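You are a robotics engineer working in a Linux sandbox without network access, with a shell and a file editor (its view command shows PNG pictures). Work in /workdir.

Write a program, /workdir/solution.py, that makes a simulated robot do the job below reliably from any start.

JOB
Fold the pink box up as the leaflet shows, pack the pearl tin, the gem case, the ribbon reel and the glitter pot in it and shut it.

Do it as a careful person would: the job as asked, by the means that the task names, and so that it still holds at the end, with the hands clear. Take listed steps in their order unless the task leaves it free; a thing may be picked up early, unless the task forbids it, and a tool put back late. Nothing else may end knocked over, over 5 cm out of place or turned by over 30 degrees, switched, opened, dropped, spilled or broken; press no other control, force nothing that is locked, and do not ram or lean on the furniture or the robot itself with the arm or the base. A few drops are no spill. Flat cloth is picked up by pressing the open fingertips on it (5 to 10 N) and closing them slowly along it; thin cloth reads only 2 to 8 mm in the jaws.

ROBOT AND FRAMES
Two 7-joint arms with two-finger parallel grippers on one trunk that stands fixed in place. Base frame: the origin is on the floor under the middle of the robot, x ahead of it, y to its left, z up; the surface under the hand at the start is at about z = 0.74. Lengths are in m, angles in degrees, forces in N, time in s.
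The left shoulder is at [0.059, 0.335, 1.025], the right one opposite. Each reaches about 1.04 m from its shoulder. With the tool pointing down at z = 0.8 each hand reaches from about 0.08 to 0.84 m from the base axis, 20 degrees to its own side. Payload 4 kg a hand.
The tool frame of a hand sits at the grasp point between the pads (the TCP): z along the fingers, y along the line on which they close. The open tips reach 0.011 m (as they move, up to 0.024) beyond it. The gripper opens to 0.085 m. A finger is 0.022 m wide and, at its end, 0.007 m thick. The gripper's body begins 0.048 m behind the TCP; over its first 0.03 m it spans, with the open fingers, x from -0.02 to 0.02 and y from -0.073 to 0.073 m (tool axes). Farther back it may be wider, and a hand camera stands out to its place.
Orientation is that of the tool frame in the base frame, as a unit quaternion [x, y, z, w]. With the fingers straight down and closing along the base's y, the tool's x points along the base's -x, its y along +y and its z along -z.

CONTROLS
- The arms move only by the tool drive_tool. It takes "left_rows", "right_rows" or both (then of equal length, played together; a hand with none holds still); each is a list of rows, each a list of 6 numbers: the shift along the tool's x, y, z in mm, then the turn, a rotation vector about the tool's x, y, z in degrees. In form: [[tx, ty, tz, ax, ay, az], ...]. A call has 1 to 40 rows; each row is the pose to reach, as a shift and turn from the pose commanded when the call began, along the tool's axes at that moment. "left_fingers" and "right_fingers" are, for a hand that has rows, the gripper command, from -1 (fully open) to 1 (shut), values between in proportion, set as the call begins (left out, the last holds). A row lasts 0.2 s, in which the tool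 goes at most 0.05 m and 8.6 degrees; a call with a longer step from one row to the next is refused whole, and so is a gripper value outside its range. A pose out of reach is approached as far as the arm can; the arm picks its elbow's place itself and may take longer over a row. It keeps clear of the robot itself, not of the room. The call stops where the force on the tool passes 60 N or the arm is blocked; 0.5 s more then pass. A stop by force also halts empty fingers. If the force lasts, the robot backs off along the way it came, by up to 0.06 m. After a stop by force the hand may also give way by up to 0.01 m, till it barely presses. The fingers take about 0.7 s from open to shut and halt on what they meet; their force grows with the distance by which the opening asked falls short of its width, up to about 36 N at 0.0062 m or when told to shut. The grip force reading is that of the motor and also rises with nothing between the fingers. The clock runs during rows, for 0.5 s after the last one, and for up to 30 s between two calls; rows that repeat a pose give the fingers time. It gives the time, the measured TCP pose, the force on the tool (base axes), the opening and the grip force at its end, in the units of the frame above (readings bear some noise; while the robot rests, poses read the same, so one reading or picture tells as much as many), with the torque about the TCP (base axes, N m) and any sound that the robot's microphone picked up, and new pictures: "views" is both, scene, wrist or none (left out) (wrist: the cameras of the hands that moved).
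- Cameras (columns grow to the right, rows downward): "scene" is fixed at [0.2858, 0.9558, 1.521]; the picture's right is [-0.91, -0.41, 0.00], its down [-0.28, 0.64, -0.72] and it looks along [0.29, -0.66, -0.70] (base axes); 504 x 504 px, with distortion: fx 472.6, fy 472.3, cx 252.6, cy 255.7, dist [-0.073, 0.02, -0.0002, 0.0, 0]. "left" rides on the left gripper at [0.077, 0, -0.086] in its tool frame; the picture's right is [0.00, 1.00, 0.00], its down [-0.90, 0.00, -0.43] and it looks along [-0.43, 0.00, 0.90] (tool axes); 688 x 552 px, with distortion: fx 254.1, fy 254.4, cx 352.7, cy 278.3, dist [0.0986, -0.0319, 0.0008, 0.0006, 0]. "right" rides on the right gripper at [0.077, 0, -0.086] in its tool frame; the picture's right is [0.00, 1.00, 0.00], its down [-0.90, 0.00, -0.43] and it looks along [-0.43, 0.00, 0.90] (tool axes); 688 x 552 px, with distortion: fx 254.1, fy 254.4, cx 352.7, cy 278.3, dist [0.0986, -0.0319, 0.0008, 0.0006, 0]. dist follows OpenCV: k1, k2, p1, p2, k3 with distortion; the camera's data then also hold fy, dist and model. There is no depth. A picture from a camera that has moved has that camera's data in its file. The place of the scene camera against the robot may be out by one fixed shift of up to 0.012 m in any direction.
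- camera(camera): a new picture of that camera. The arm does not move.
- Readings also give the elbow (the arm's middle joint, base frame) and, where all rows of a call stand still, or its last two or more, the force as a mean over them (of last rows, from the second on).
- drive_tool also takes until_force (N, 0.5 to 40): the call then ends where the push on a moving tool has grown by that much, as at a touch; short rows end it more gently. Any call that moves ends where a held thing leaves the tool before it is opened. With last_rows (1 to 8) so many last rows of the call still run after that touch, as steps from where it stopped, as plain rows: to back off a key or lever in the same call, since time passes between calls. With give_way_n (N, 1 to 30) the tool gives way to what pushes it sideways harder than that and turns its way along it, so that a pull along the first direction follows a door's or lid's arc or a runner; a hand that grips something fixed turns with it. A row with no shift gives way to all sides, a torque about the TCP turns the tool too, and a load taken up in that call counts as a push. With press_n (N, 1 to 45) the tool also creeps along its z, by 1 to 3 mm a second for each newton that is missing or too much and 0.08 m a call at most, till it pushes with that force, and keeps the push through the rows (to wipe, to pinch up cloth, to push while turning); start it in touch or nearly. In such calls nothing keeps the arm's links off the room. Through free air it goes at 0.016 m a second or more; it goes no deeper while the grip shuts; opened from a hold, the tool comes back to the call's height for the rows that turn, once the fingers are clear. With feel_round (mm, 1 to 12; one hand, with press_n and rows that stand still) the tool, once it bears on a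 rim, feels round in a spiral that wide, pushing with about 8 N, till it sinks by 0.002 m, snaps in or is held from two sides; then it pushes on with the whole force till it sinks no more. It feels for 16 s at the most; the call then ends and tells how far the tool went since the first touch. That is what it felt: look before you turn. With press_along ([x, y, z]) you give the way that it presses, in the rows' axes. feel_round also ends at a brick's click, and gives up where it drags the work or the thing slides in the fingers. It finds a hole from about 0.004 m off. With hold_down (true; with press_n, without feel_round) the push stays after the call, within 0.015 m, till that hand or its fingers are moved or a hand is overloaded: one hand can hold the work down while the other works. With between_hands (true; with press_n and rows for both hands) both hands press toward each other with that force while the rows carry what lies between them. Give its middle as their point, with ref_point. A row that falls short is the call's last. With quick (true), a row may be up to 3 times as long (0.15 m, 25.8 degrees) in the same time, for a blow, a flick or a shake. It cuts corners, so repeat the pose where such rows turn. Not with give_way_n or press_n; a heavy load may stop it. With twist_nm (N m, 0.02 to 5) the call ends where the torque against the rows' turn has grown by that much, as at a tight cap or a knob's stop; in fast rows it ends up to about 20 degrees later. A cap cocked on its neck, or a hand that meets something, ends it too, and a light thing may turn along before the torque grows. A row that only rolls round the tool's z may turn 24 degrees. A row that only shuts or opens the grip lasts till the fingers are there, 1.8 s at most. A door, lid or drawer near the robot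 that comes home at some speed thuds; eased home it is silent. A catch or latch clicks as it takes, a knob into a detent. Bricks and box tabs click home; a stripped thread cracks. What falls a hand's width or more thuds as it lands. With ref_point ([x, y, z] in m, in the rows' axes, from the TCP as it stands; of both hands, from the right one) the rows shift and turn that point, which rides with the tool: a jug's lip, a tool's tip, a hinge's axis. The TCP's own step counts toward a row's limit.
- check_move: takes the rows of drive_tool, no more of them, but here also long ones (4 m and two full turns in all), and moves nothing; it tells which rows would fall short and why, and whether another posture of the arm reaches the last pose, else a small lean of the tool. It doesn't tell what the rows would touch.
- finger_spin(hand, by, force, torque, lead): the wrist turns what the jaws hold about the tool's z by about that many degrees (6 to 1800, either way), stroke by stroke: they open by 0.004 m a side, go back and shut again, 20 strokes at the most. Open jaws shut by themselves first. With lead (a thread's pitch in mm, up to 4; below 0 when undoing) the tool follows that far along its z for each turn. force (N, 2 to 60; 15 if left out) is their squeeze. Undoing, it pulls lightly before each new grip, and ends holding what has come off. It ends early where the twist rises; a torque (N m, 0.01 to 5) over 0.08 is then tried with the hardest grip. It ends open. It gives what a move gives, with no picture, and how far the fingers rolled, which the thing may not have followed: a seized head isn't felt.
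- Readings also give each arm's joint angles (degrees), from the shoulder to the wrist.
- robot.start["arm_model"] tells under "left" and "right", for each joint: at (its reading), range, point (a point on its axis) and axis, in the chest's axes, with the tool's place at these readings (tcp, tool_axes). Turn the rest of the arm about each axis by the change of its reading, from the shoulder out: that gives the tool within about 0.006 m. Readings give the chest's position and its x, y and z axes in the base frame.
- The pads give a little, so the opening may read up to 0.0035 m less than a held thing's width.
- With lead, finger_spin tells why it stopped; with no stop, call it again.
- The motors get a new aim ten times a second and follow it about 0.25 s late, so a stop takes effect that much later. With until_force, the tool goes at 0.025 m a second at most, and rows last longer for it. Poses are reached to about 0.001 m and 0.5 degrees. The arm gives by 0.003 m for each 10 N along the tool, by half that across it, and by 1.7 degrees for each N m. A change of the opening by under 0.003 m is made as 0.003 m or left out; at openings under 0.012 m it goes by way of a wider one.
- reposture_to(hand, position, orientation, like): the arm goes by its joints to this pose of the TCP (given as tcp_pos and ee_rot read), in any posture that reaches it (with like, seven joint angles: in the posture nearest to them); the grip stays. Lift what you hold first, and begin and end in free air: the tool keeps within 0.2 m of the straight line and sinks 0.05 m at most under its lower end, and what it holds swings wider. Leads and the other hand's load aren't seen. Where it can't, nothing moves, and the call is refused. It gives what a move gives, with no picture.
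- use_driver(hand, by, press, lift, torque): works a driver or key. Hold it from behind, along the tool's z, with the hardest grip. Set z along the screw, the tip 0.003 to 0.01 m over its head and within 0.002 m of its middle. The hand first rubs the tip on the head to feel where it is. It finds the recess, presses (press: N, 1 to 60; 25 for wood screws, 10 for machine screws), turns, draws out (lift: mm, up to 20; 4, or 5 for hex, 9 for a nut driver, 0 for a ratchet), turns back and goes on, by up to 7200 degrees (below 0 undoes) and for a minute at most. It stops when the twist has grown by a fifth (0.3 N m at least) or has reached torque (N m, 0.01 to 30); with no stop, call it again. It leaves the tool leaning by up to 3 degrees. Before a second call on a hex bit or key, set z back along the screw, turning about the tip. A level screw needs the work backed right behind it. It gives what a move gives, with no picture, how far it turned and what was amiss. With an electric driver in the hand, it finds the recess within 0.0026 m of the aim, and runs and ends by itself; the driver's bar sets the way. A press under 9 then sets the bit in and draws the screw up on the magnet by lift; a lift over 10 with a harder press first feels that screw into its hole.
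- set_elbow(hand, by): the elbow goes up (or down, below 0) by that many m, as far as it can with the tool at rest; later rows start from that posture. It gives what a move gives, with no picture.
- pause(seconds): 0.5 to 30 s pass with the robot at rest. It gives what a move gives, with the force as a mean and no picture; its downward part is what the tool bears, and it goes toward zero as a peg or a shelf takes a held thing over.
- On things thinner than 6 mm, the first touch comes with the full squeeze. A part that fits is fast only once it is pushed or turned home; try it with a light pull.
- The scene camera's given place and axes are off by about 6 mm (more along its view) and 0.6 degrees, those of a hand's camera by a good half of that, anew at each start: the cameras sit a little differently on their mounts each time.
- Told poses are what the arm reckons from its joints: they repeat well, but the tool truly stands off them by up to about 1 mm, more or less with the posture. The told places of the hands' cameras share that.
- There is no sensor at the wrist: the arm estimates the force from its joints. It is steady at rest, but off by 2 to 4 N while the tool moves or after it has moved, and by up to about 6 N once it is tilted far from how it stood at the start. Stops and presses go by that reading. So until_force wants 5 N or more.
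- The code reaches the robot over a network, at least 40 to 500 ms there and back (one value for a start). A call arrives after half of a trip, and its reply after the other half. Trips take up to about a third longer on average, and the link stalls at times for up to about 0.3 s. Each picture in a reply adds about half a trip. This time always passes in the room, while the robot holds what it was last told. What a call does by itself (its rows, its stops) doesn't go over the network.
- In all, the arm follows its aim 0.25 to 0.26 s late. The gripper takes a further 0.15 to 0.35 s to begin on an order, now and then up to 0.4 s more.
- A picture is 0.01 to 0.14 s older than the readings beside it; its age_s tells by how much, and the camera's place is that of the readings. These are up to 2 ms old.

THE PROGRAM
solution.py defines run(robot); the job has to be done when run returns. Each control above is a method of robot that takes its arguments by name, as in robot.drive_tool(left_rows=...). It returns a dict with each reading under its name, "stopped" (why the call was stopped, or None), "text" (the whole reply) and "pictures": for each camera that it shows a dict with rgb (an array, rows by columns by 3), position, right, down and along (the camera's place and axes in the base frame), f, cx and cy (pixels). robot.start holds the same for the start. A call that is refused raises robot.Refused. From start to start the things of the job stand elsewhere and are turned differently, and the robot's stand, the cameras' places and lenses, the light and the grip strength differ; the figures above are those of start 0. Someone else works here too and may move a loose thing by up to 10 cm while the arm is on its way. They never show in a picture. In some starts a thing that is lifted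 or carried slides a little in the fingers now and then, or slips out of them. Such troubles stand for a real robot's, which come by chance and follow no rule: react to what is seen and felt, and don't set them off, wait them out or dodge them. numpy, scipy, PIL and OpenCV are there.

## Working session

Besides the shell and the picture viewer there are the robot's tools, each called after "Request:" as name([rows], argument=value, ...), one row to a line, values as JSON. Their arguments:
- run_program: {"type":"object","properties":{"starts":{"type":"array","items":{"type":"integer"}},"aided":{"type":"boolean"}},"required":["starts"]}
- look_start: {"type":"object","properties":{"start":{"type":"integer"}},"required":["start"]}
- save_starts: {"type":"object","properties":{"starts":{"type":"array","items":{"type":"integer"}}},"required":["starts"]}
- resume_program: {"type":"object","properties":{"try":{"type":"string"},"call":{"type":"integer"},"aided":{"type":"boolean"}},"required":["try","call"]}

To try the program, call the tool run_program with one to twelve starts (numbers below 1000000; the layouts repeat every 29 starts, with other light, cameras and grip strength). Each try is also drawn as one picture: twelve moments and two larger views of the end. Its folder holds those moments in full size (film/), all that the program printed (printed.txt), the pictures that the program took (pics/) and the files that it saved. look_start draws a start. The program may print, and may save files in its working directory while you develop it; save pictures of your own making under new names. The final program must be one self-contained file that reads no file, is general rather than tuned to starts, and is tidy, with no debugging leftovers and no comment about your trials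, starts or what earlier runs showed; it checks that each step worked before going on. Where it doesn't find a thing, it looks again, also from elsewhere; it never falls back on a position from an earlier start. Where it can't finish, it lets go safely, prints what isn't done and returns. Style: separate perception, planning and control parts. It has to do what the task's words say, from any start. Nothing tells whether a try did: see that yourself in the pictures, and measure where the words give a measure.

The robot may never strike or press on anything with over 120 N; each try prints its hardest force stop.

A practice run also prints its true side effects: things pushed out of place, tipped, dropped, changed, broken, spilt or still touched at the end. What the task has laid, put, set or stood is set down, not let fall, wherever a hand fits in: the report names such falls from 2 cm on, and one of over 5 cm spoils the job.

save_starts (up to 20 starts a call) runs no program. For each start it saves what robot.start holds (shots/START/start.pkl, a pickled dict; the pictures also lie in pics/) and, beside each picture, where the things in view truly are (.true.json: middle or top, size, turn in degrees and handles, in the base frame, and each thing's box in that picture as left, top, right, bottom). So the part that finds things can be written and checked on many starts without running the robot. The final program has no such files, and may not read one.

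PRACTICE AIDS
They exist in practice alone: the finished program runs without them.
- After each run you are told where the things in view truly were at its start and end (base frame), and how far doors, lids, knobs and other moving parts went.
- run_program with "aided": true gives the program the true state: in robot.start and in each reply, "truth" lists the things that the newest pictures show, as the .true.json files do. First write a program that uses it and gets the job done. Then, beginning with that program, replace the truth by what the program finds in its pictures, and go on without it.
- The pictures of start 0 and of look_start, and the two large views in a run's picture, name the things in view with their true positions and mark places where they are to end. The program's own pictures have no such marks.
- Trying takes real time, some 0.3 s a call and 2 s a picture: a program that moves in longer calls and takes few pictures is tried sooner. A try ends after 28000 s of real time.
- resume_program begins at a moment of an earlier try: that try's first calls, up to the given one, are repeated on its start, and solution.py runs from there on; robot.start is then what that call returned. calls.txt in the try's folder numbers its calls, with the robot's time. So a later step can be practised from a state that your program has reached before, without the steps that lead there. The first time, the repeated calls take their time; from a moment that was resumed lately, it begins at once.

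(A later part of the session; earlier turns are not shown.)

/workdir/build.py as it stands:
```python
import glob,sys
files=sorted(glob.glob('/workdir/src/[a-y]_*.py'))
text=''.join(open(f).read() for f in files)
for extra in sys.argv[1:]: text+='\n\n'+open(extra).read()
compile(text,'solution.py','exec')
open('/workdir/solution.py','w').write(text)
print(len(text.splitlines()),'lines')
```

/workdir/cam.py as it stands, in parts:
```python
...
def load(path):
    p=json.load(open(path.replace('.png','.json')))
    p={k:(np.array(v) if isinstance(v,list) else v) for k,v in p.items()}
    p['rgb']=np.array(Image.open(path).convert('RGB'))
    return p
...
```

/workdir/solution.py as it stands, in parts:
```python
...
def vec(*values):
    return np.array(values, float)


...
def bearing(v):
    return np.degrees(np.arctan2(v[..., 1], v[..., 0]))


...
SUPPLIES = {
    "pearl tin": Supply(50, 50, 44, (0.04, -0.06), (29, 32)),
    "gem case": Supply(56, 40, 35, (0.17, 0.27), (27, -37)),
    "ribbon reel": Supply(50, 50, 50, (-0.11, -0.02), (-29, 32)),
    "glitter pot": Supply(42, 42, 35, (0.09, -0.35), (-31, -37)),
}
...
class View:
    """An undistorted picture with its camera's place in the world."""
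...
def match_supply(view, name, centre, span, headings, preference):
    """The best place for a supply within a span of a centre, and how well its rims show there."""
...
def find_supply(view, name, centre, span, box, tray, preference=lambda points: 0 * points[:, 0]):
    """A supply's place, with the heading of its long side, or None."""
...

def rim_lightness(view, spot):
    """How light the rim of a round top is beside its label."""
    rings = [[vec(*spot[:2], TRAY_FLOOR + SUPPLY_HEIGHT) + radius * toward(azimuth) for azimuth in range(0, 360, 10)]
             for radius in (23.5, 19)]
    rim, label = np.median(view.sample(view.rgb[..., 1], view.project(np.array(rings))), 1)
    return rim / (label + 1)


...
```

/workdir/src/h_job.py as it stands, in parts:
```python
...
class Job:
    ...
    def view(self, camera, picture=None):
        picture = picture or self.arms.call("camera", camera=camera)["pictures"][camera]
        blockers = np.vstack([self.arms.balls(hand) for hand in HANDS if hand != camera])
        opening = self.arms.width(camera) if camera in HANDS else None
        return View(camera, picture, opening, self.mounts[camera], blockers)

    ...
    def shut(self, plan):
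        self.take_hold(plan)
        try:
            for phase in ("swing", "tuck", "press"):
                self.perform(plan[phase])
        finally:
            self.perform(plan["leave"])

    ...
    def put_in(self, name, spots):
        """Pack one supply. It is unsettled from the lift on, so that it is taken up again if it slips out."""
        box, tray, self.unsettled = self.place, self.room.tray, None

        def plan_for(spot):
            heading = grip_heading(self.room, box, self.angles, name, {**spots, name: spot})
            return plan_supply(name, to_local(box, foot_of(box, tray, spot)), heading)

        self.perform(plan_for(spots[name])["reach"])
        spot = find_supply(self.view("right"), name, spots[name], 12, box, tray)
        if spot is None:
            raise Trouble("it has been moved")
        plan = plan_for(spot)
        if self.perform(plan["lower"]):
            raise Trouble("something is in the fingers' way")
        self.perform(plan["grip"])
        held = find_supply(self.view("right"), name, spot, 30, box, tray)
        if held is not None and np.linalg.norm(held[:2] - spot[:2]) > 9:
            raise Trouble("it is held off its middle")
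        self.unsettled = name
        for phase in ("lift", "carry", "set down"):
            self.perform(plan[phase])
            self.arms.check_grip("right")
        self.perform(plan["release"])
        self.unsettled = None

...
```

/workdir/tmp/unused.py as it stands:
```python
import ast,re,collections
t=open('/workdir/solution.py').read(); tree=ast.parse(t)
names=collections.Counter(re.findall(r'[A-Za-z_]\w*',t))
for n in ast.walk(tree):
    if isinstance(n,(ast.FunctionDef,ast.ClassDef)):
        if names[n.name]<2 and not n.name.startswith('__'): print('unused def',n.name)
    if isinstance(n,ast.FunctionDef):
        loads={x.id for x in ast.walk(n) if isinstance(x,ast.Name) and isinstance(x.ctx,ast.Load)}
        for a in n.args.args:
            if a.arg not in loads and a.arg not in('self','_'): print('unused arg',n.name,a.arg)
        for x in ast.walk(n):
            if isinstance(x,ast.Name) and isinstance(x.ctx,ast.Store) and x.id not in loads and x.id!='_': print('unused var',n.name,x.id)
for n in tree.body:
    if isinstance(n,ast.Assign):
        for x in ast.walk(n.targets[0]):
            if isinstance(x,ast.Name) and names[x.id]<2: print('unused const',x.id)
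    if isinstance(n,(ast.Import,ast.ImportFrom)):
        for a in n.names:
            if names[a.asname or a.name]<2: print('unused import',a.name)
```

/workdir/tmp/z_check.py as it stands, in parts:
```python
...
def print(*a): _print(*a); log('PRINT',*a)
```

```bash
cd /workdir && cat > tmp/t_held.py <<'E'
import sys,glob,os,json
exec(open('/workdir/solution.py').read())
from PIL import Image
N=list(SUPPLIES)
REP={'091_start263':[0,1,2,2,3],'091_start266':[0,0,0,1,2,3]}
for d in sorted(glob.glob('/workdir/runs/087_*')+glob.glob('/workdir/runs/091_*')):
    P=sorted(glob.glob(d+'/pics/*right.png'),key=lambda p:int(os.path.basename(p).split('_')[0]))
    H=[p for p in P if json.load(open(p[:-3]+'json'))['position'][2]<0.87 and int(os.path.basename(p).split('_')[0])>300]
    order=REP.get(os.path.basename(d),[0,1,2,3])
    if len(H)!=len(order): print(d,'??',len(H)); continue
    out=os.path.basename(d)
    for p,k in zip(H,order):
        name=N[k]; pic=json.load(open(p[:-3]+'json')); pic['rgb']=np.array(Image.open(p).convert('RGB'))
        v=View('right',pic,SUPPLIES[name].width)
        r,dn,al=v.axes
        zt=0.9035*al-0.4286*dn; xt=-0.4286*al-0.9035*dn
        tcp=v.position-0.077e3*xt+0.086e3*zt
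        spot=vec(*tcp[:2],bearing(xt))
        pref=lambda q:0*q[:,0]
        rough,_=match_supply(v,name,spot,30,np.arange(0,180,30),pref)
        s,rim=match_supply(v,name,rough,5,rough[2]+np.arange(-21,22,1.5),pref)
        s0,rim0=match_supply(v,name,spot,5,spot[2]+np.arange(-21,22,1.5),pref)
        o=(s-spot)*[1,1,0]; o0=(s0-spot)*[1,1,0]
        out+=f" | {name[:3]} {o@xt:5.1f} {o@r:5.1f} r{rim:.2f}"+(f" <<{o0@xt:.0f},{o0@r:.0f} r{rim0:.2f}>>" if np.linalg.norm(o)>6 else '')
    print(out,flush=True)
E
python3 tmp/t_held.py
```

```text
087_start233 | pea  -5.0  -0.2 r0.73 | gem  -2.0  -2.5 r0.66 | rib  -2.9  -2.1 r0.72 | gli  -4.0  -1.1 r0.65
087_start235 | pea   6.1  -1.5 r0.72 <<6,-2 r0.72>> | gem   6.6  -3.1 r0.52 <<7,-3 r0.52>> | rib   4.2  -2.7 r0.72 | gli   3.1  -0.7 r0.66
087_start240 | pea  -1.9   1.2 r0.73 | gem   1.0   4.0 r0.63 | rib  -0.0   1.0 r0.66 | gli  -1.0   1.0 r0.69
087_start241 | pea   1.0  -1.0 r0.67 | gem  -1.3  -2.7 r0.65 | rib   0.0  -3.0 r0.75 | gli  -1.0  -1.0 r0.73
087_start242 | pea   2.0  -1.0 r0.65 | gem   1.3   1.6 r0.57 | rib   2.0   1.0 r0.67 | gli   2.0   1.0 r0.60
087_start247 | pea   4.0   0.0 r0.65 | gem   3.7   2.6 r0.62 | rib   5.0   3.0 r0.65 | gli   4.0   0.0 r0.55
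087_start248 | pea  -2.0  -2.0 r0.69 | gem  -1.2  -4.3 r0.64 | rib  -1.0  -3.0 r0.76 | gli  -1.0  -5.0 r0.61
087_start250 | pea  71.7 -25.8 r0.46 <<4,-5 r0.59>> | gem   2.4  -3.8 r0.60 | rib   0.8  -3.0 r0.75 | gli   1.9  -1.1 r0.56
087_start254 | pea   0.8   1.1 r0.70 | gem   1.0  -0.0 r0.58 | rib   1.0   0.1 r0.66 | gli   2.0   0.3 r0.66
087_start256 | pea   5.8  -6.2 r0.65 <<6,-6 r0.65>> | gem   6.5  -5.5 r0.68 <<7,-6 r0.69>> | rib   5.8  -4.3 r0.77 <<6,-4 r0.77>> | gli   5.7  -7.3 r0.59 <<6,-7 r0.59>>
087_start257 | pea   3.0   0.0 r0.71 | gem   3.1   0.3 r0.65 | rib   1.0  -1.0 r0.69 | gli   1.0   1.0 r0.69
087_start258 | pea  -4.0  -0.0 r0.61 | gem  -4.8  -1.8 r0.65 | rib  -4.0  -1.0 r0.67 | gli  -4.0  -1.0 r0.75
091_start261 | pea  -6.0  -0.8 r0.60 <<-6,-1 r0.60>> | gem  -4.4  -2.3 r0.62 | rib  -5.1  -1.8 r0.72 | gli  -9.1  -1.7 r0.63 <<-9,-2 r0.63>>
091_start263 | pea  -1.0   2.0 r0.66 | gem   0.7   3.5 r0.63 | rib  -0.0   1.0 r0.64 | rib  -2.0   1.0 r0.65 | gli  -1.0   1.0 r0.59
091_start265 | pea  -4.0   0.1 r0.67 | gem  -0.4   2.2 r0.61 | rib   0.0   0.0 r0.57 | gli  -1.0   1.0 r0.66
091_start266 | pea  59.3 -42.0 r0.58 <<2,-2 r0.61>> | pea  60.0 -43.4 r0.57 <<2,-2 r0.62>> | pea  67.8 -32.8 r0.55 <<-1,-2 r0.55>> | gem   0.9  -3.0 r0.49 | rib   2.1  -3.6 r0.76 | gli  -1.0  -1.0 r0.68
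091_start267 | pea   6.0  -0.2 r0.65 | gem   7.1   0.2 r0.46 <<7,0 r0.46>> | rib   5.0  -0.2 r0.63 | gli   8.0  -0.2 r0.63 <<8,-0 r0.63>>
091_start268 | pea   1.0   0.1 r0.72 | gem   0.9  -0.4 r0.61 | rib   0.0   0.0 r0.69 | gli   0.0   0.0 r0.62
091_start272 | pea  -2.1  -1.9 r0.66 | gem  -2.2   0.3 r0.66 | rib  -3.0  -0.9 r0.70 | gli  -2.0   1.1 r0.68
091_start273 | pea   5.0  -1.1 r0.61 | gem   4.5  -0.0 r0.65 | rib   2.0  -0.1 r0.68 | gli   4.0   0.9 r0.75
091_start274 | pea  -1.8  -3.1 r0.74 | gem   1.1  -1.7 r0.69 | rib  -2.9  -2.2 r0.73 | gli  -2.0  -0.1 r0.68
091_start277 | pea   5.0   0.8 r0.56 | gem   6.4   4.1 r0.43 <<6,4 r0.43>> | rib   6.1   3.8 r0.63 <<6,4 r0.63>> | gli   8.0   0.7 r0.46 <<8,1 r0.46>>
091_start288 | pea  -3.8  -4.2 r0.66 | gem  -1.0  -3.9 r0.67 | rib  -0.9  -3.0 r0.74 | gli  -5.9  -3.2 r0.58 <<-6,-3 r0.58>>
091_start289 | pea  -3.0   5.0 r0.54 | gem  -0.9   5.9 r0.56 | rib  -3.0   3.0 r0.63 | gli  -2.0   7.0 r0.50 <<-2,7 r0.50>>
```

```bash
cd /workdir && cat > tmp/t_held2.py <<'E'
import sys,glob,os,json
exec(open('/workdir/solution.py').read())
from PIL import Image
from multiprocessing import Pool
N=list(SUPPLIES)
REP={'091_start263':[0,1,2,2,3],'091_start266':[0,0,0,1,2,3]}
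def chk(v,name,spot,bonus,far):
    def preference(points):
        distance=np.hypot(*(points[:,:2]-spot[:2]).T)
        return bonus*(distance<9)-far*(distance>30)
    held=find_supply(v,name,spot,30,vec(0,900,0),vec(*spot[:2],0),preference)
    return held is not None and np.linalg.norm(held[:2]-spot[:2])>9
def one(a):
    p,name=a; rng=np.random.default_rng(abs(hash(p))%1000)
    pic=json.load(open(p[:-3]+'json')); pic['rgb']=np.array(Image.open(p).convert('RGB'))
    res=[]
    for it in range(3):
        v=View('right',pic,SUPPLIES[name].width+rng.uniform(-2,0),np.r_[rng.normal(0,2,3),rng.normal(0,.3,3)])
        r,dn,al=v.axes
        zt=0.9035*al-0.4286*dn; xt=-0.4286*al-0.9035*dn
        tcp=v.position-0.077e3*xt+0.086e3*zt
        spot=vec(*tcp[:2],bearing(xt))
        c,_=match_supply(v,name,spot,5,spot[2]+np.arange(-21,22,1.5),lambda q:-2*(np.hypot(*(q[:,:2]-spot[:2]).T)>13))
        near=c+np.r_[rng.normal(0,2,2),0]; off=c+xt*[1,1,0]*rng.choice([-14,14])
        res.append([[chk(v,name,s,b,f) for s in (near,off)] for b,f in ((0,0),(0,2),(0.05,2),(0.1,2))])
    return np.array(res).sum(0)
jobs=[]
for d in sorted(glob.glob('/workdir/runs/087_*')+glob.glob('/workdir/runs/091_*')):
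    P=sorted(glob.glob(d+'/pics/*right.png'),key=lambda p:int(os.path.basename(p).split('_')[0]))
    H=[p for p in P if json.load(open(p[:-3]+'json'))['position'][2]<0.87 and int(os.path.basename(p).split('_')[0])>300]
    jobs+=[(p,N[k]) for p,k in zip(H,REP.get(os.path.basename(d),[0,1,2,3]))]
R=Pool(4).map(one,jobs)
print(3*len(R)); print(np.sum(R,0))
for j,r in zip(jobs,R):
    if r[:,0].any(): print(j,r[:,0])
E
OMP_NUM_THREADS=1 python3 tmp/t_held2.py
```

```text
297
[[  8 254]
 [  0 255]
 [  0 255]
 [  0 255]]
('/workdir/runs/091_start263/pics/417_right.png', 'ribbon reel') [1 0 0 0]
('/workdir/runs/091_start263/pics/430_right.png', 'ribbon reel') [1 0 0 0]
('/workdir/runs/091_start266/pics/375_right.png', 'pearl tin') [2 0 0 0]
('/workdir/runs/091_start266/pics/388_right.png', 'pearl tin') [1 0 0 0]
('/workdir/runs/091_start266/pics/401_right.png', 'pearl tin') [3 0 0 0]
```

```bash
cd /workdir && python3 - <<'E'
import glob
f=[p for p in glob.glob('src/*.py') if 'def rim_lightness' in open(p).read()][0]
s=open(f).read()
s=s.replace('''def rim_lightness(view, spot):''','''def is_off_middle(view, name, spot, box, tray):
    """Whether the supply between the fingers shows clearly beside the spot at which they shut."""
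    def distance(points):
        return np.linalg.norm(points[..., :2] - spot[:2], axis=-1)

    held = find_supply(view, name, spot, 30, box, tray, lambda points: -2 * (distance(points) > 30))
    return held is not None and distance(held) > 9


def rim_lightness(view, spot):''')
open(f,'w').write(s)
s=open('src/h_job.py').read()
old='''        held = find_supply(self.view("right"), name, spot, 30, box, tray)
        if held is not None and np.linalg.norm(held[:2] - spot[:2]) > 9:
'''
assert old in s
s=s.replace(old,'''        if is_off_middle(self.view("right"), name, spot, box, tray):
''')
open('src/h_job.py','w').write(s)
E
python3 build.py && python3 tmp/unused.py; awk 'length>120' solution.py; diff solution.py bak/solution_091.py; OMP_NUM_THREADS=1 timeout 500 python3 tmp/mock.py 9 | tail -4
python3 - <<'E'
import json
exec(open('/workdir/solution.py').read())
from PIL import Image
p='/workdir/runs/091_start266/pics/401_right.png'
pic=json.load(open(p[:-3]+'json')); pic['rgb']=np.array(Image.open(p).convert('RGB'))
v=View('right',pic,49); r,dn,al=v.axes
zt=0.9035*al-0.4286*dn; xt=-0.4286*al-0.9035*dn
tcp=v.position-77*xt+86*zt; spot=vec(*tcp[:2],0)
print([is_off_middle(v,'pearl tin',spot+d*xt*[1,1,0],vec(0,900,0),spot) for d in (0,3,15,-15)])
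E
```

```text
1761 lines
651,659d650
< def is_off_middle(view, name, spot, box, tray):
<     """Whether the supply between the fingers shows clearly beside the spot at which they shut."""
<     def distance(points):
<         return np.linalg.norm(points[..., :2] - spot[:2], axis=-1)
< 
<     held = find_supply(view, name, spot, 30, box, tray, lambda points: -2 * (distance(points) > 30))
<     return held is not None and distance(held) > 9
< 
< 
1679c1670,1671
<         if is_off_middle(self.view("right"), name, spot, box, tray):
---
>         held = find_supply(self.view("right"), name, spot, 30, box, tray)
>         if held is not None and np.linalg.norm(held[:2] - spot[:2]) > 9:
heading glitter pot 0
609 [412. 134.   1.] []
671 [412. 134.   1.] ['back wall', 'lid', 'flap']
313 calls 670.5999999999998
[False, np.False_, False, False]
```

```bash
cd /workdir && python3 - <<'E'
import json
exec(open('/workdir/solution.py').read())
from PIL import Image
for p,n in (('091_start266/pics/388','pearl tin'),('091_start263/pics/417','ribbon reel'),('091_start273/pics/407','gem case')):
    p=f'/workdir/runs/{p}_right.png'
    pic=json.load(open(p[:-3]+'json')); pic['rgb']=np.array(Image.open(p).convert('RGB'))
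    v=View('right',pic,SUPPLIES[n].width); r,dn,al=v.axes
    zt=0.9035*al-0.4286*dn; xt=-0.4286*al-0.9035*dn
    tcp=v.position-77*xt+86*zt; spot=vec(*tcp[:2],0)
    print(n,[bool(is_off_middle(v,n,spot+d*xt*[1,1,0],vec(0,900,0),spot)) for d in (0,3,17,-15)])
E
```

```text
pearl tin [False, False, True, True]
ribbon reel [False, False, True, True]
gem case [False, False, True, True]
```

Request:
run_program(starts=[304,307,309,310,311,313,295,292,306,291,293,298])

```text
start 304: the program ran to its end; ended at 911 s after 450 calls; force stops 0; side effects: none; picture: runs/092_start304/film.png
truly, at the start (base frame, m): pink box middle [0.478, 0.159, 0.741], turned -92.0 degrees; pearl tin middle [0.501, -0.055, 0.754], turned -104.0 degrees; pink box inside top [0.479, 0.159, 0.743], turned -92.0 degrees; gem case middle [0.48, -0.137, 0.754], turned -104.0 degrees; ribbon reel middle [0.42, -0.035, 0.754], turned -104.0 degrees; glitter pot middle [0.399, -0.116, 0.754], turned -104.0 degrees; pink box left side middle [0.481, 0.27, 0.741], turned to 0.0 degrees (shut 90.0, open 0.0); pink box back wall middle [0.573, 0.156, 0.741], turned to -0.0 degrees (shut 90.0, open 0.0); pink box left back ear middle [0.576, 0.267, 0.741], turned to 0.0 degrees (shut 90.0, open 0.0); pink box front wall middle [0.382, 0.162, 0.741], turned to -0.0 degrees (shut 90.0, open 0.0); pink box left front ear middle [0.383, 0.272, 0.741], turned to -0.0 degrees (shut 90.0, open 0.0); pink box wall top middle [0.354, 0.163, 0.741], turned to -0.0 degrees (shut 90.0, open 0.0); pink box right side middle [0.474, 0.049, 0.741], turned to 0.0 degrees (shut 90.0, open 0.0); pink box lid middle [0.664, 0.154, 0.741], turned to 0.0 degrees (shut 90.0, open 0.0);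 pink box left lid wing middle [0.67, 0.254, 0.741], turned to 0.0 degrees (shut 90.0, open 0.0); pink box inner wall middle [0.328, 0.164, 0.741], turned to 0.0 degrees (shut 90.0, open 0.0)
truly, at the end (base frame, m): pink box right lid wing middle [0.398, 0.1, 0.77], turned to 98.0 degrees (shut 90.0, open 0.0); pink box left lid wing middle [0.392, 0.259, 0.77], turned to 98.1 degrees (shut 90.0, open 0.0); pink box right side middle [0.394, 0.092, 0.766], turned to 89.4 degrees (shut 90.0, open 0.0); pink box left side middle [0.387, 0.266, 0.766], turned to 89.4 degrees (shut 90.0, open 0.0); pink box lid middle [0.397, 0.179, 0.788], turned to 93.6 degrees (shut 90.0, open 0.0); pink box back wall middle [0.463, 0.182, 0.766], turned to 87.5 degrees (shut 90.0, open 0.0); pink box wall top middle [0.322, 0.176, 0.79], turned to 82.2 degrees (shut 90.0, open 0.0); pink box lid flap middle [0.33, 0.177, 0.767], turned to 86.1 degrees (shut 90.0, open 0.0); pink box inner wall middle [0.326, 0.176, 0.767], turned to 96.8 degrees (shut 90.0, open 0.0); pink box front wall middle [0.319, 0.176, 0.766], turned to 89.4 degrees (shut 90.0, open 0.0); supplies tray middle [0.45, -0.086, 0.745], turned -104.0 degrees
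truly, parts that move: pink box left side turns from 90 (shut) to 0 (open) degrees: 0 at the start, 0 to 146.7 on the way, 89.4 at the end; pink box back wall turns from 90 (shut) to 0 (open) degrees: -0 at the start, -0.9 to 91.3 on the way, 87.5 at the end; pink box left back ear turns from 90 (shut) to 0 (open) degrees: 0 at the start, -27.9 to 168.6 on the way, 90.1 at the end; pink box front wall turns from 90 (shut) to 0 (open) degrees: -0 at the start, -0 to 90.7 on the way, 89.4 at the end; pink box left front ear turns from 90 (shut) to 0 (open) degrees: -0 at the start, -27.9 to 146.6 on the way, 89.6 at the end; pink box wall top turns from 90 (shut) to 0 (open) degrees: -0 at the start, -0.9 to 83.4 on the way, 82.2 at the end; pink box right side turns from 90 (shut) to 0 (open) degrees: 0 at the start, 0 to 146.7 on the way, 89.4 at the end; pink box lid turns from 90 (shut) to 0 (open) degrees: 0 at the start, -0.4 to 93.6 on the way, 93.6 at the end
gem case: the right fingers stand at 0 mm and do not hold what they should

start 307: the program ran to its end; ended at 869 s after 439 calls; force stops 0; side effects: none; picture: runs/092_start307/film.png
truly, at the start (base frame, m): pink box middle [0.4, 0.144, 0.741], turned -87.0 degrees; pearl tin middle [0.395, -0.078, 0.754], turned -89.0 degrees; pink box inside top [0.402, 0.144, 0.743], turned -87.0 degrees; gem case middle [0.397, -0.162, 0.754], turned -89.0 degrees; ribbon reel middle [0.311, -0.079, 0.754], turned -89.0 degrees; glitter pot middle [0.313, -0.163, 0.754], turned -89.0 degrees; pink box left back ear middle [0.489, 0.259, 0.741], turned to 0.0 degrees (shut 90.0, open 0.0); pink box left side middle [0.394, 0.254, 0.741], turned to 0.0 degrees (shut 90.0, open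 0.0); pink box left lid wing middle [0.583, 0.254, 0.741], turned to 0.0 degrees (shut 90.0, open 0.0); pink box back wall middle [0.495, 0.149, 0.741], turned to -0.0 degrees (shut 90.0, open 0.0); pink box lid middle [0.586, 0.154, 0.741], turned to 0.0 degrees (shut 90.0, open 0.0); pink box left front ear middle [0.297, 0.249, 0.741], turned to -0.0 degrees (shut 90.0, open 0.0); supplies tray middle [0.354, -0.12, 0.745], turned -89.0 degrees; pink box front wall middle [0.304, 0.138, 0.741], turned to -0.0 degrees (shut 90.0, open 0.0); pink box lid flap middle [0.672, 0.158, 0.741], turned to 0.0 degrees (shut 90.0, open 0.0); pink box right back ear middle [0.501, 0.038, 0.741], turned to 0.0 degrees (shut 90.0, open 0.0)
truly, at the end (base frame, m): pink box right lid wing middle [0.424, 0.086, 0.77], turned to 96.6 degrees (shut 90.0, open 0.0); pink box left lid wing middle [0.418, 0.246, 0.77], turned to 96.8 degrees (shut 90.0, open 0.0); pink box right side middle [0.42, 0.079, 0.766], turned to 89.8 degrees (shut 90.0, open 0.0); pink box left side middle [0.414, 0.252, 0.766], turned to 89.4 degrees (shut 90.0, open 0.0); pink box lid middle [0.424, 0.166, 0.788], turned to 93.5 degrees (shut 90.0, open 0.0); pink box back wall middle [0.49, 0.168, 0.766], turned to 87.6 degrees (shut 90.0, open 0.0); pink box wall top middle [0.348, 0.163, 0.79], turned to 88.1 degrees (shut 90.0, open 0.0); pink box lid flap middle [0.357, 0.163, 0.767], turned to 86.0 degrees (shut 90.0, open 0.0); pink box inner wall middle [0.352, 0.163, 0.766], turned to 91.1 degrees (shut 90.0, open 0.0); pink box front wall middle [0.345, 0.163, 0.766], turned to 89.4 degrees (shut 90.0, open 0.0); supplies tray middle [0.354, -0.12, 0.745], turned -89.0 degrees
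truly, parts that move: pink box left back ear turns from 90 (shut) to 0 (open) degrees: 0 at the start, -31 to 171 on the way, 90.7 at the end; pink box left side turns from 90 (shut) to 0 (open) degrees: 0 at the start, 0 to 147.4 on the way, 89.4 at the end; pink box left lid wing turns from 90 (shut) to 0 (open) degrees: 0 at the start, 0 to 165.8 on the way, 96.8 at the end; pink box back wall turns from 90 (shut) to 0 (open) degrees: -0 at the start, -0.8 to 91.3 on the way, 87.6 at the end; pink box lid turns from 90 (shut) to 0 (open) degrees: 0 at the start, -0.5 to 93.5 on the way, 93.5 at the end; pink box left front ear turns from 90 (shut) to 0 (open) degrees: -0 at the start, -31 to 151.7 on the way, 89.6 at the end; pink box front wall turns from 90 (shut) to 0 (open) degrees: -0 at the start, -0.1 to 90.7 on the way, 89.4 at the end; pink box lid flap turns from 90 (shut) to 0 (open) degrees: 0 at the start, 0 to 100.9 on the way, 86 at the end

start 309: the program ran to its end; ended at 972 s after 464 calls; force stops 0; side effects: none; picture: runs/092_start309/film.png
truly, at the start (base frame, m): pink box middle [0.432, 0.195, 0.741], turned -120.0 degrees; pearl tin middle [0.27, -0.093, 0.754], turned 16.0 degrees; pink box inside top [0.434, 0.194, 0.743], turned -120.0 degrees; gem case middle [0.351, -0.07, 0.754], turned 16.0 degrees; ribbon reel middle [0.293, -0.174, 0.754], turned 16.0 degrees; glitter pot middle [0.374, -0.151, 0.754], turned 16.0 degrees; pink box back wall middle [0.516, 0.148, 0.741], turned to -0.0 degrees (shut 90.0, open 0.0); pink box left back ear middle [0.57, 0.244, 0.741], turned to 0.0 degrees (shut 90.0, open 0.0); pink box left side middle [0.487, 0.292, 0.741], turned to 0.0 degrees (shut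 90.0, open 0.0); pink box lid middle [0.594, 0.103, 0.741], turned to 0.0 degrees (shut 90.0, open 0.0); pink box left lid wing middle [0.646, 0.189, 0.741], turned to 0.0 degrees (shut 90.0, open 0.0); pink box right back ear middle [0.461, 0.052, 0.741], turned to 0.0 degrees (shut 90.0, open 0.0); pink box right side middle [0.378, 0.099, 0.741], turned to 0.0 degrees (shut 90.0, open 0.0); pink box front wall middle [0.349, 0.242, 0.741], turned to -0.0 degrees (shut 90.0, open 0.0); pink box left front ear middle [0.402, 0.339, 0.741], turned to -0.0 degrees (shut 90.0, open 0.0); pink box right lid wing middle [0.548, 0.015, 0.741], turned to 0.0 degrees (shut 90.0, open 0.0)
truly, at the end (base frame, m): pink box left lid wing middle [0.407, 0.231, 0.77], turned to 97.8 degrees (shut 90.0, open 0.0); pink box right lid wing middle [0.405, 0.071, 0.77], turned to 96.7 degrees (shut 90.0, open 0.0); pink box right side middle [0.401, 0.065, 0.766], turned to 90.3 degrees (shut 90.0, open 0.0); pink box left side middle [0.403, 0.238, 0.766], turned to 89.5 degrees (shut 90.0, open 0.0); pink box lid middle [0.409, 0.151, 0.788], turned to 93.7 degrees (shut 90.0, open 0.0); pink box back wall middle [0.475, 0.15, 0.766], turned to 87.6 degrees (shut 90.0, open 0.0); pink box wall top middle [0.333, 0.152, 0.789], turned to 91.4 degrees (shut 90.0, open 0.0); pink box lid flap middle [0.342, 0.152, 0.767], turned to 85.9 degrees (shut 90.0, open 0.0); pink box inner wall middle [0.337, 0.152, 0.766], turned to 87.9 degrees (shut 90.0, open 0.0); pink box front wall middle [0.33, 0.152, 0.766], turned to 89.4 degrees (shut 90.0, open 0.0); supplies tray middle [0.322, -0.122, 0.745], turned 16.0 degrees; box leaflet middle [0.753, 0.525, 0.873], turned -90.0 degrees
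truly, parts that move: pink box back wall turns from 90 (shut) to 0 (open) degrees: -0 at the start, -0.8 to 91.3 on the way, 87.6 at the end; pink box left back ear turns from 90 (shut) to 0 (open) degrees: 0 at the start, -27.9 to 168.4 on the way, 91 at the end; pink box left side turns from 90 (shut) to 0 (open) degrees: 0 at the start, 0 to 146.6 on the way, 89.5 at the end; pink box lid turns from 90 (shut) to 0 (open) degrees: 0 at the start, -0.3 to 93.7 on the way, 93.7 at the end; pink box left lid wing turns from 90 (shut) to 0 (open) degrees: 0 at the start, 0 to 167.3 on the way, 97.8 at the end; pink box right back ear turns from 90 (shut) to 0 (open) degrees: 0 at the start, -27.9 to 170.4 on the way, 91.5 at the end; pink box right side turns from 90 (shut) to 0 (open) degrees: 0 at the start, 0 to 146.7 on the way, 90.3 at the end; pink box front wall turns from 90 (shut) to 0 (open) degrees: -0 at the start, -0.1 to 90.7 on the way, 89.4 at the end

start 310: the program ran to its end; ended at 984 s after 476 calls; force stops 0; side effects: none; picture: runs/092_start310/film.png
truly, at the start (base frame, m): pink box middle [0.524, 0.235, 0.741], turned -136.0 degrees; pearl tin middle [0.47, -0.174, 0.754], turned 121.0 degrees; pink box inside top [0.525, 0.233, 0.743], turned -136.0 degrees; gem case middle [0.427, -0.102, 0.754], turned 121.0 degrees; ribbon reel middle [0.542, -0.131, 0.754], turned 121.0 degrees; glitter pot middle [0.499, -0.059, 0.754], turned 121.0 degrees; supplies tray middle [0.485, -0.116, 0.745], turned 121.0 degrees; pink box front wall middle [0.458, 0.304, 0.741], turned to -0.0 degrees (shut 90.0, open 0.0); pink box wall top middle [0.439, 0.323, 0.741], turned to -0.0 degrees (shut 90.0, open 0.0);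 pink box right side middle [0.444, 0.158, 0.741], turned to 0.0 degrees (shut 90.0, open 0.0); pink box right front ear middle [0.377, 0.228, 0.741], turned to -0.0 degrees (shut 90.0, open 0.0); pink box right lid wing middle [0.583, 0.029, 0.741], turned to 0.0 degrees (shut 90.0, open 0.0); pink box inner wall middle [0.42, 0.343, 0.741], turned to 0.0 degrees (shut 90.0, open 0.0); pink box back wall middle [0.59, 0.165, 0.741], turned to -0.0 degrees (shut 90.0, open 0.0); pink box left side middle [0.604, 0.311, 0.741], turned to 0.0 degrees (shut 90.0, open 0.0); pink box left front ear middle [0.537, 0.381, 0.741], turned to -0.0 degrees (shut 90.0, open 0.0)
truly, at the end (base frame, m): pink box left lid wing middle [0.417, 0.23, 0.77], turned to 97.5 degrees (shut 90.0, open 0.0); pink box right lid wing middle [0.413, 0.071, 0.77], turned to 97.5 degrees (shut 90.0, open 0.0); pink box left side middle [0.413, 0.237, 0.766], turned to 89.5 degrees (shut 90.0, open 0.0); pink box right side middle [0.408, 0.064, 0.766], turned to 89.5 degrees (shut 90.0, open 0.0); pink box lid middle [0.418, 0.15, 0.788], turned to 93.9 degrees (shut 90.0, open 0.0); pink box back wall middle [0.483, 0.148, 0.766], turned to 87.6 degrees (shut 90.0, open 0.0); pink box wall top middle [0.342, 0.152, 0.79], turned to 82.8 degrees (shut 90.0, open 0.0); pink box lid flap middle [0.35, 0.152, 0.767], turned to 85.8 degrees (shut 90.0, open 0.0); pink box inner wall middle [0.346, 0.152, 0.767], turned to 96.3 degrees (shut 90.0, open 0.0); pink box front wall middle [0.339, 0.152, 0.766], turned to 89.4 degrees (shut 90.0, open 0.0); supplies tray middle [0.485, -0.116, 0.745], turned 121.0 degrees; box leaflet middle [0.78, 0.54, 0.873], turned -89.0 degrees
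truly, parts that move: pink box front wall turns from 90 (shut) to 0 (open) degrees: -0 at the start, -0 to 90.7 on the way, 89.4 at the end; pink box wall top turns from 90 (shut) to 0 (open) degrees: -0 at the start, -0.8 to 84.3 on the way, 82.8 at the end; pink box right side turns from 90 (shut) to 0 (open) degrees: 0 at the start, 0 to 146.7 on the way, 89.5 at the end; pink box right front ear turns from 90 (shut) to 0 (open) degrees: -0 at the start, -27.9 to 147.9 on the way, 89.6 at the end; pink box right lid wing turns from 90 (shut) to 0 (open) degrees: 0 at the start, 0 to 167.1 on the way, 97.5 at the end; pink box inner wall turns from 90 (shut) to 0 (open) degrees: 0 at the start, -1.1 to 135 on the way, 96.3 at the end; pink box back wall turns from 90 (shut) to 0 (open) degrees: -0 at the start, -0.8 to 91.4 on the way, 87.6 at the end; pink box left side turns from 90 (shut) to 0 (open) degrees: 0 at the start, 0 to 145.2 on the way, 89.5 at the end

start 311: the program ran to its end; ended at 1124 s after 474 calls; force stops 0; side effects: none; picture: runs/092_start311/film.png
truly, at the start (base frame, m): pink box middle [0.442, 0.052, 0.742], turned 28.0 degrees; pearl tin middle [0.42, -0.189, 0.754], turned -120.0 degrees; pink box inside top [0.441, 0.054, 0.743], turned 28.0 degrees; gem case middle [0.378, -0.262, 0.754], turned -120.0 degrees; ribbon reel middle [0.347, -0.147, 0.754], turned -120.0 degrees; glitter pot middle [0.305, -0.22, 0.754], turned -120.0 degrees; pink box back wall middle [0.397, 0.137, 0.742], turned to 0.0 degrees (shut 90.0, open 0.0); pink box right side middle [0.54, 0.103, 0.742], turned to -0.0 degrees (shut 90.0, open 0.0); pink box front wall middle [0.486, -0.033, 0.742], turned to -0.0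 degrees (shut 90.0, open 0.0); pink box right back ear middle [0.496, 0.188, 0.741], turned to 0.0 degrees (shut 90.0, open 0.0); pink box left side middle [0.344, 0.001, 0.742], turned to -0.0 degrees (shut 90.0, open 0.0); pink box wall top middle [0.499, -0.057, 0.741], turned to 0.0 degrees (shut 90.0, open 0.0); pink box right front ear middle [0.585, 0.017, 0.742], turned to -0.0 degrees (shut 90.0, open 0.0); pink box left back ear middle [0.3, 0.085, 0.741], turned to 0.0 degrees (shut 90.0, open 0.0); pink box inner wall middle [0.511, -0.081, 0.741], turned to 0.0 degrees (shut 90.0, open 0.0); pink box lid middle [0.356, 0.217, 0.742], turned to -0.0 degrees (shut 90.0, open 0.0)
truly, at the end (base frame, m): pink box right lid wing middle [0.409, -0.009, 0.77], turned to 98.5 degrees (shut 90.0, open 0.0); pink box left lid wing middle [0.396, 0.15, 0.77], turned to 96.3 degrees (shut 90.0, open 0.0); pink box right side middle [0.405, -0.017, 0.766], turned to 89.4 degrees (shut 90.0, open 0.0); pink box left side middle [0.391, 0.156, 0.766], turned to 89.4 degrees (shut 90.0, open 0.0); pink box lid middle [0.405, 0.07, 0.788], turned to 93.7 degrees (shut 90.0, open 0.0); pink box back wall middle [0.47, 0.076, 0.766], turned to 87.5 degrees (shut 90.0, open 0.0); pink box wall top middle [0.329, 0.064, 0.79], turned to 86.2 degrees (shut 90.0, open 0.0); pink box lid flap middle [0.338, 0.065, 0.767], turned to 86.0 degrees (shut 90.0, open 0.0); pink box inner wall middle [0.333, 0.064, 0.766], turned to 92.9 degrees (shut 90.0, open 0.0); pink box front wall middle [0.326, 0.064, 0.766], turned to 89.4 degrees (shut 90.0, open 0.0); supplies tray middle [0.362, -0.205, 0.745], turned -120.0 degrees; box leaflet middle [0.766, 0.383, 0.873], turned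 -72.0 degrees
truly, parts that move: pink box back wall turns from 90 (shut) to 0 (open) degrees: 0 at the start, -0.8 to 92.4 on the way, 87.5 at the end; pink box right side turns from 90 (shut) to 0 (open) degrees: -0 at the start, -0 to 146.5 on the way, 89.4 at the end; pink box front wall turns from 90 (shut) to 0 (open) degrees: -0 at the start, -0.1 to 90.7 on the way, 89.4 at the end; pink box right back ear turns from 90 (shut) to 0 (open) degrees: 0 at the start, -27.9 to 172 on the way, 89.6 at the end; pink box left side turns from 90 (shut) to 0 (open) degrees: -0 at the start, -0 to 146.7 on the way, 89.4 at the end; pink box wall top turns from 90 (shut) to 0 (open) degrees: 0 at the start, 0 to 88.4 on the way, 86.2 at the end; pink box right front ear turns from 90 (shut) to 0 (open) degrees: -0 at the start, -27.9 to 148.9 on the way, 89.6 at the end; pink box left back ear turns from 90 (shut) to 0 (open) degrees: 0 at the start, -27.9 to 169.3 on the way, 90 at the end

start 313: the program ran to its end; ended at 967 s after 461 calls; force stops 0; side effects: none; picture: runs/092_start313/film.png
truly, at the start (base frame, m): pink box middle [0.5, 0.104, 0.741], turned -110.0 degrees; pearl tin middle [0.37, -0.178, 0.754], turned 31.0 degrees; pink box inside top [0.502, 0.103, 0.743], turned -110.0 degrees; gem case middle [0.442, -0.136, 0.754], turned 31.0 degrees; ribbon reel middle [0.413, -0.251, 0.754], turned 31.0 degrees; glitter pot middle [0.485, -0.208, 0.754], turned 31.0 degrees; pink box left side middle [0.537, 0.208, 0.741], turned to 0.0 degrees (shut 90.0, open 0.0); pink box left front ear middle [0.446, 0.241, 0.741], turned to -0.0 degrees (shut 90.0, open 0.0); pink box front wall middle [0.41, 0.136, 0.741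], turned to -0.0 degrees (shut 90.0, open 0.0); pink box left back ear middle [0.627, 0.176, 0.741], turned to 0.0 degrees (shut 90.0, open 0.0); pink box back wall middle [0.591, 0.072, 0.741], turned to -0.0 degrees (shut 90.0, open 0.0); pink box wall top middle [0.384, 0.145, 0.741], turned to -0.0 degrees (shut 90.0, open 0.0); pink box inner wall middle [0.359, 0.154, 0.741], turned to 0.0 degrees (shut 90.0, open 0.0); pink box right side middle [0.463, 0.0, 0.741], turned to 0.0 degrees (shut 90.0, open 0.0); pink box left lid wing middle [0.712, 0.135, 0.741], turned to 0.0 degrees (shut 90.0, open 0.0); pink box right front ear middle [0.372, 0.033, 0.741], turned to -0.0 degrees (shut 90.0, open 0.0)
truly, at the end (base frame, m): pink box left lid wing middle [0.418, 0.234, 0.77], turned to 98.3 degrees (shut 90.0, open 0.0); pink box right lid wing middle [0.414, 0.075, 0.77], turned to 98.7 degrees (shut 90.0, open 0.0); pink box left side middle [0.414, 0.241, 0.766], turned to 89.5 degrees (shut 90.0, open 0.0); pink box right side middle [0.41, 0.068, 0.766], turned to 89.5 degrees (shut 90.0, open 0.0); pink box lid middle [0.419, 0.155, 0.788], turned to 94.0 degrees (shut 90.0, open 0.0); pink box back wall middle [0.484, 0.153, 0.766], turned to 87.6 degrees (shut 90.0, open 0.0); pink box wall top middle [0.343, 0.156, 0.79], turned to 84.9 degrees (shut 90.0, open 0.0); pink box inner wall middle [0.347, 0.156, 0.766], turned to 94.3 degrees (shut 90.0, open 0.0); pink box front wall middle [0.34, 0.157, 0.766], turned to 89.4 degrees (shut 90.0, open 0.0); supplies tray middle [0.428, -0.193, 0.745], turned 31.0 degrees; box leaflet middle [0.697, 0.599, 0.873], turned -70.0 degrees
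truly, parts that move: pink box left side turns from 90 (shut) to 0 (open) degrees: 0 at the start, 0 to 146.5 on the way, 89.5 at the end; pink box left front ear turns from 90 (shut) to 0 (open) degrees: -0 at the start, -27.9 to 147.1 on the way, 89.6 at the end; pink box front wall turns from 90 (shut) to 0 (open) degrees: -0 at the start, -0.1 to 90.7 on the way, 89.4 at the end; pink box left back ear turns from 90 (shut) to 0 (open) degrees: 0 at the start, -27.9 to 170.1 on the way, 90.3 at the end; pink box back wall turns from 90 (shut) to 0 (open) degrees: -0 at the start, -0.7 to 91.4 on the way, 87.6 at the end; pink box wall top turns from 90 (shut) to 0 (open) degrees: -0 at the start, -0 to 86.4 on the way, 84.9 at the end; pink box inner wall turns from 90 (shut) to 0 (open) degrees: 0 at the start, 0 to 134.9 on the way, 94.3 at the end; pink box right side turns from 90 (shut) to 0 (open) degrees: 0 at the start, 0 to 146.8 on the way, 89.5 at the end
crease the left wing: the card's edge keeps slipping off the fingers

start 295: the program ran to its end; ended at 838 s after 419 calls; force stops 0; side effects: none; picture: runs/092_start295/film.png
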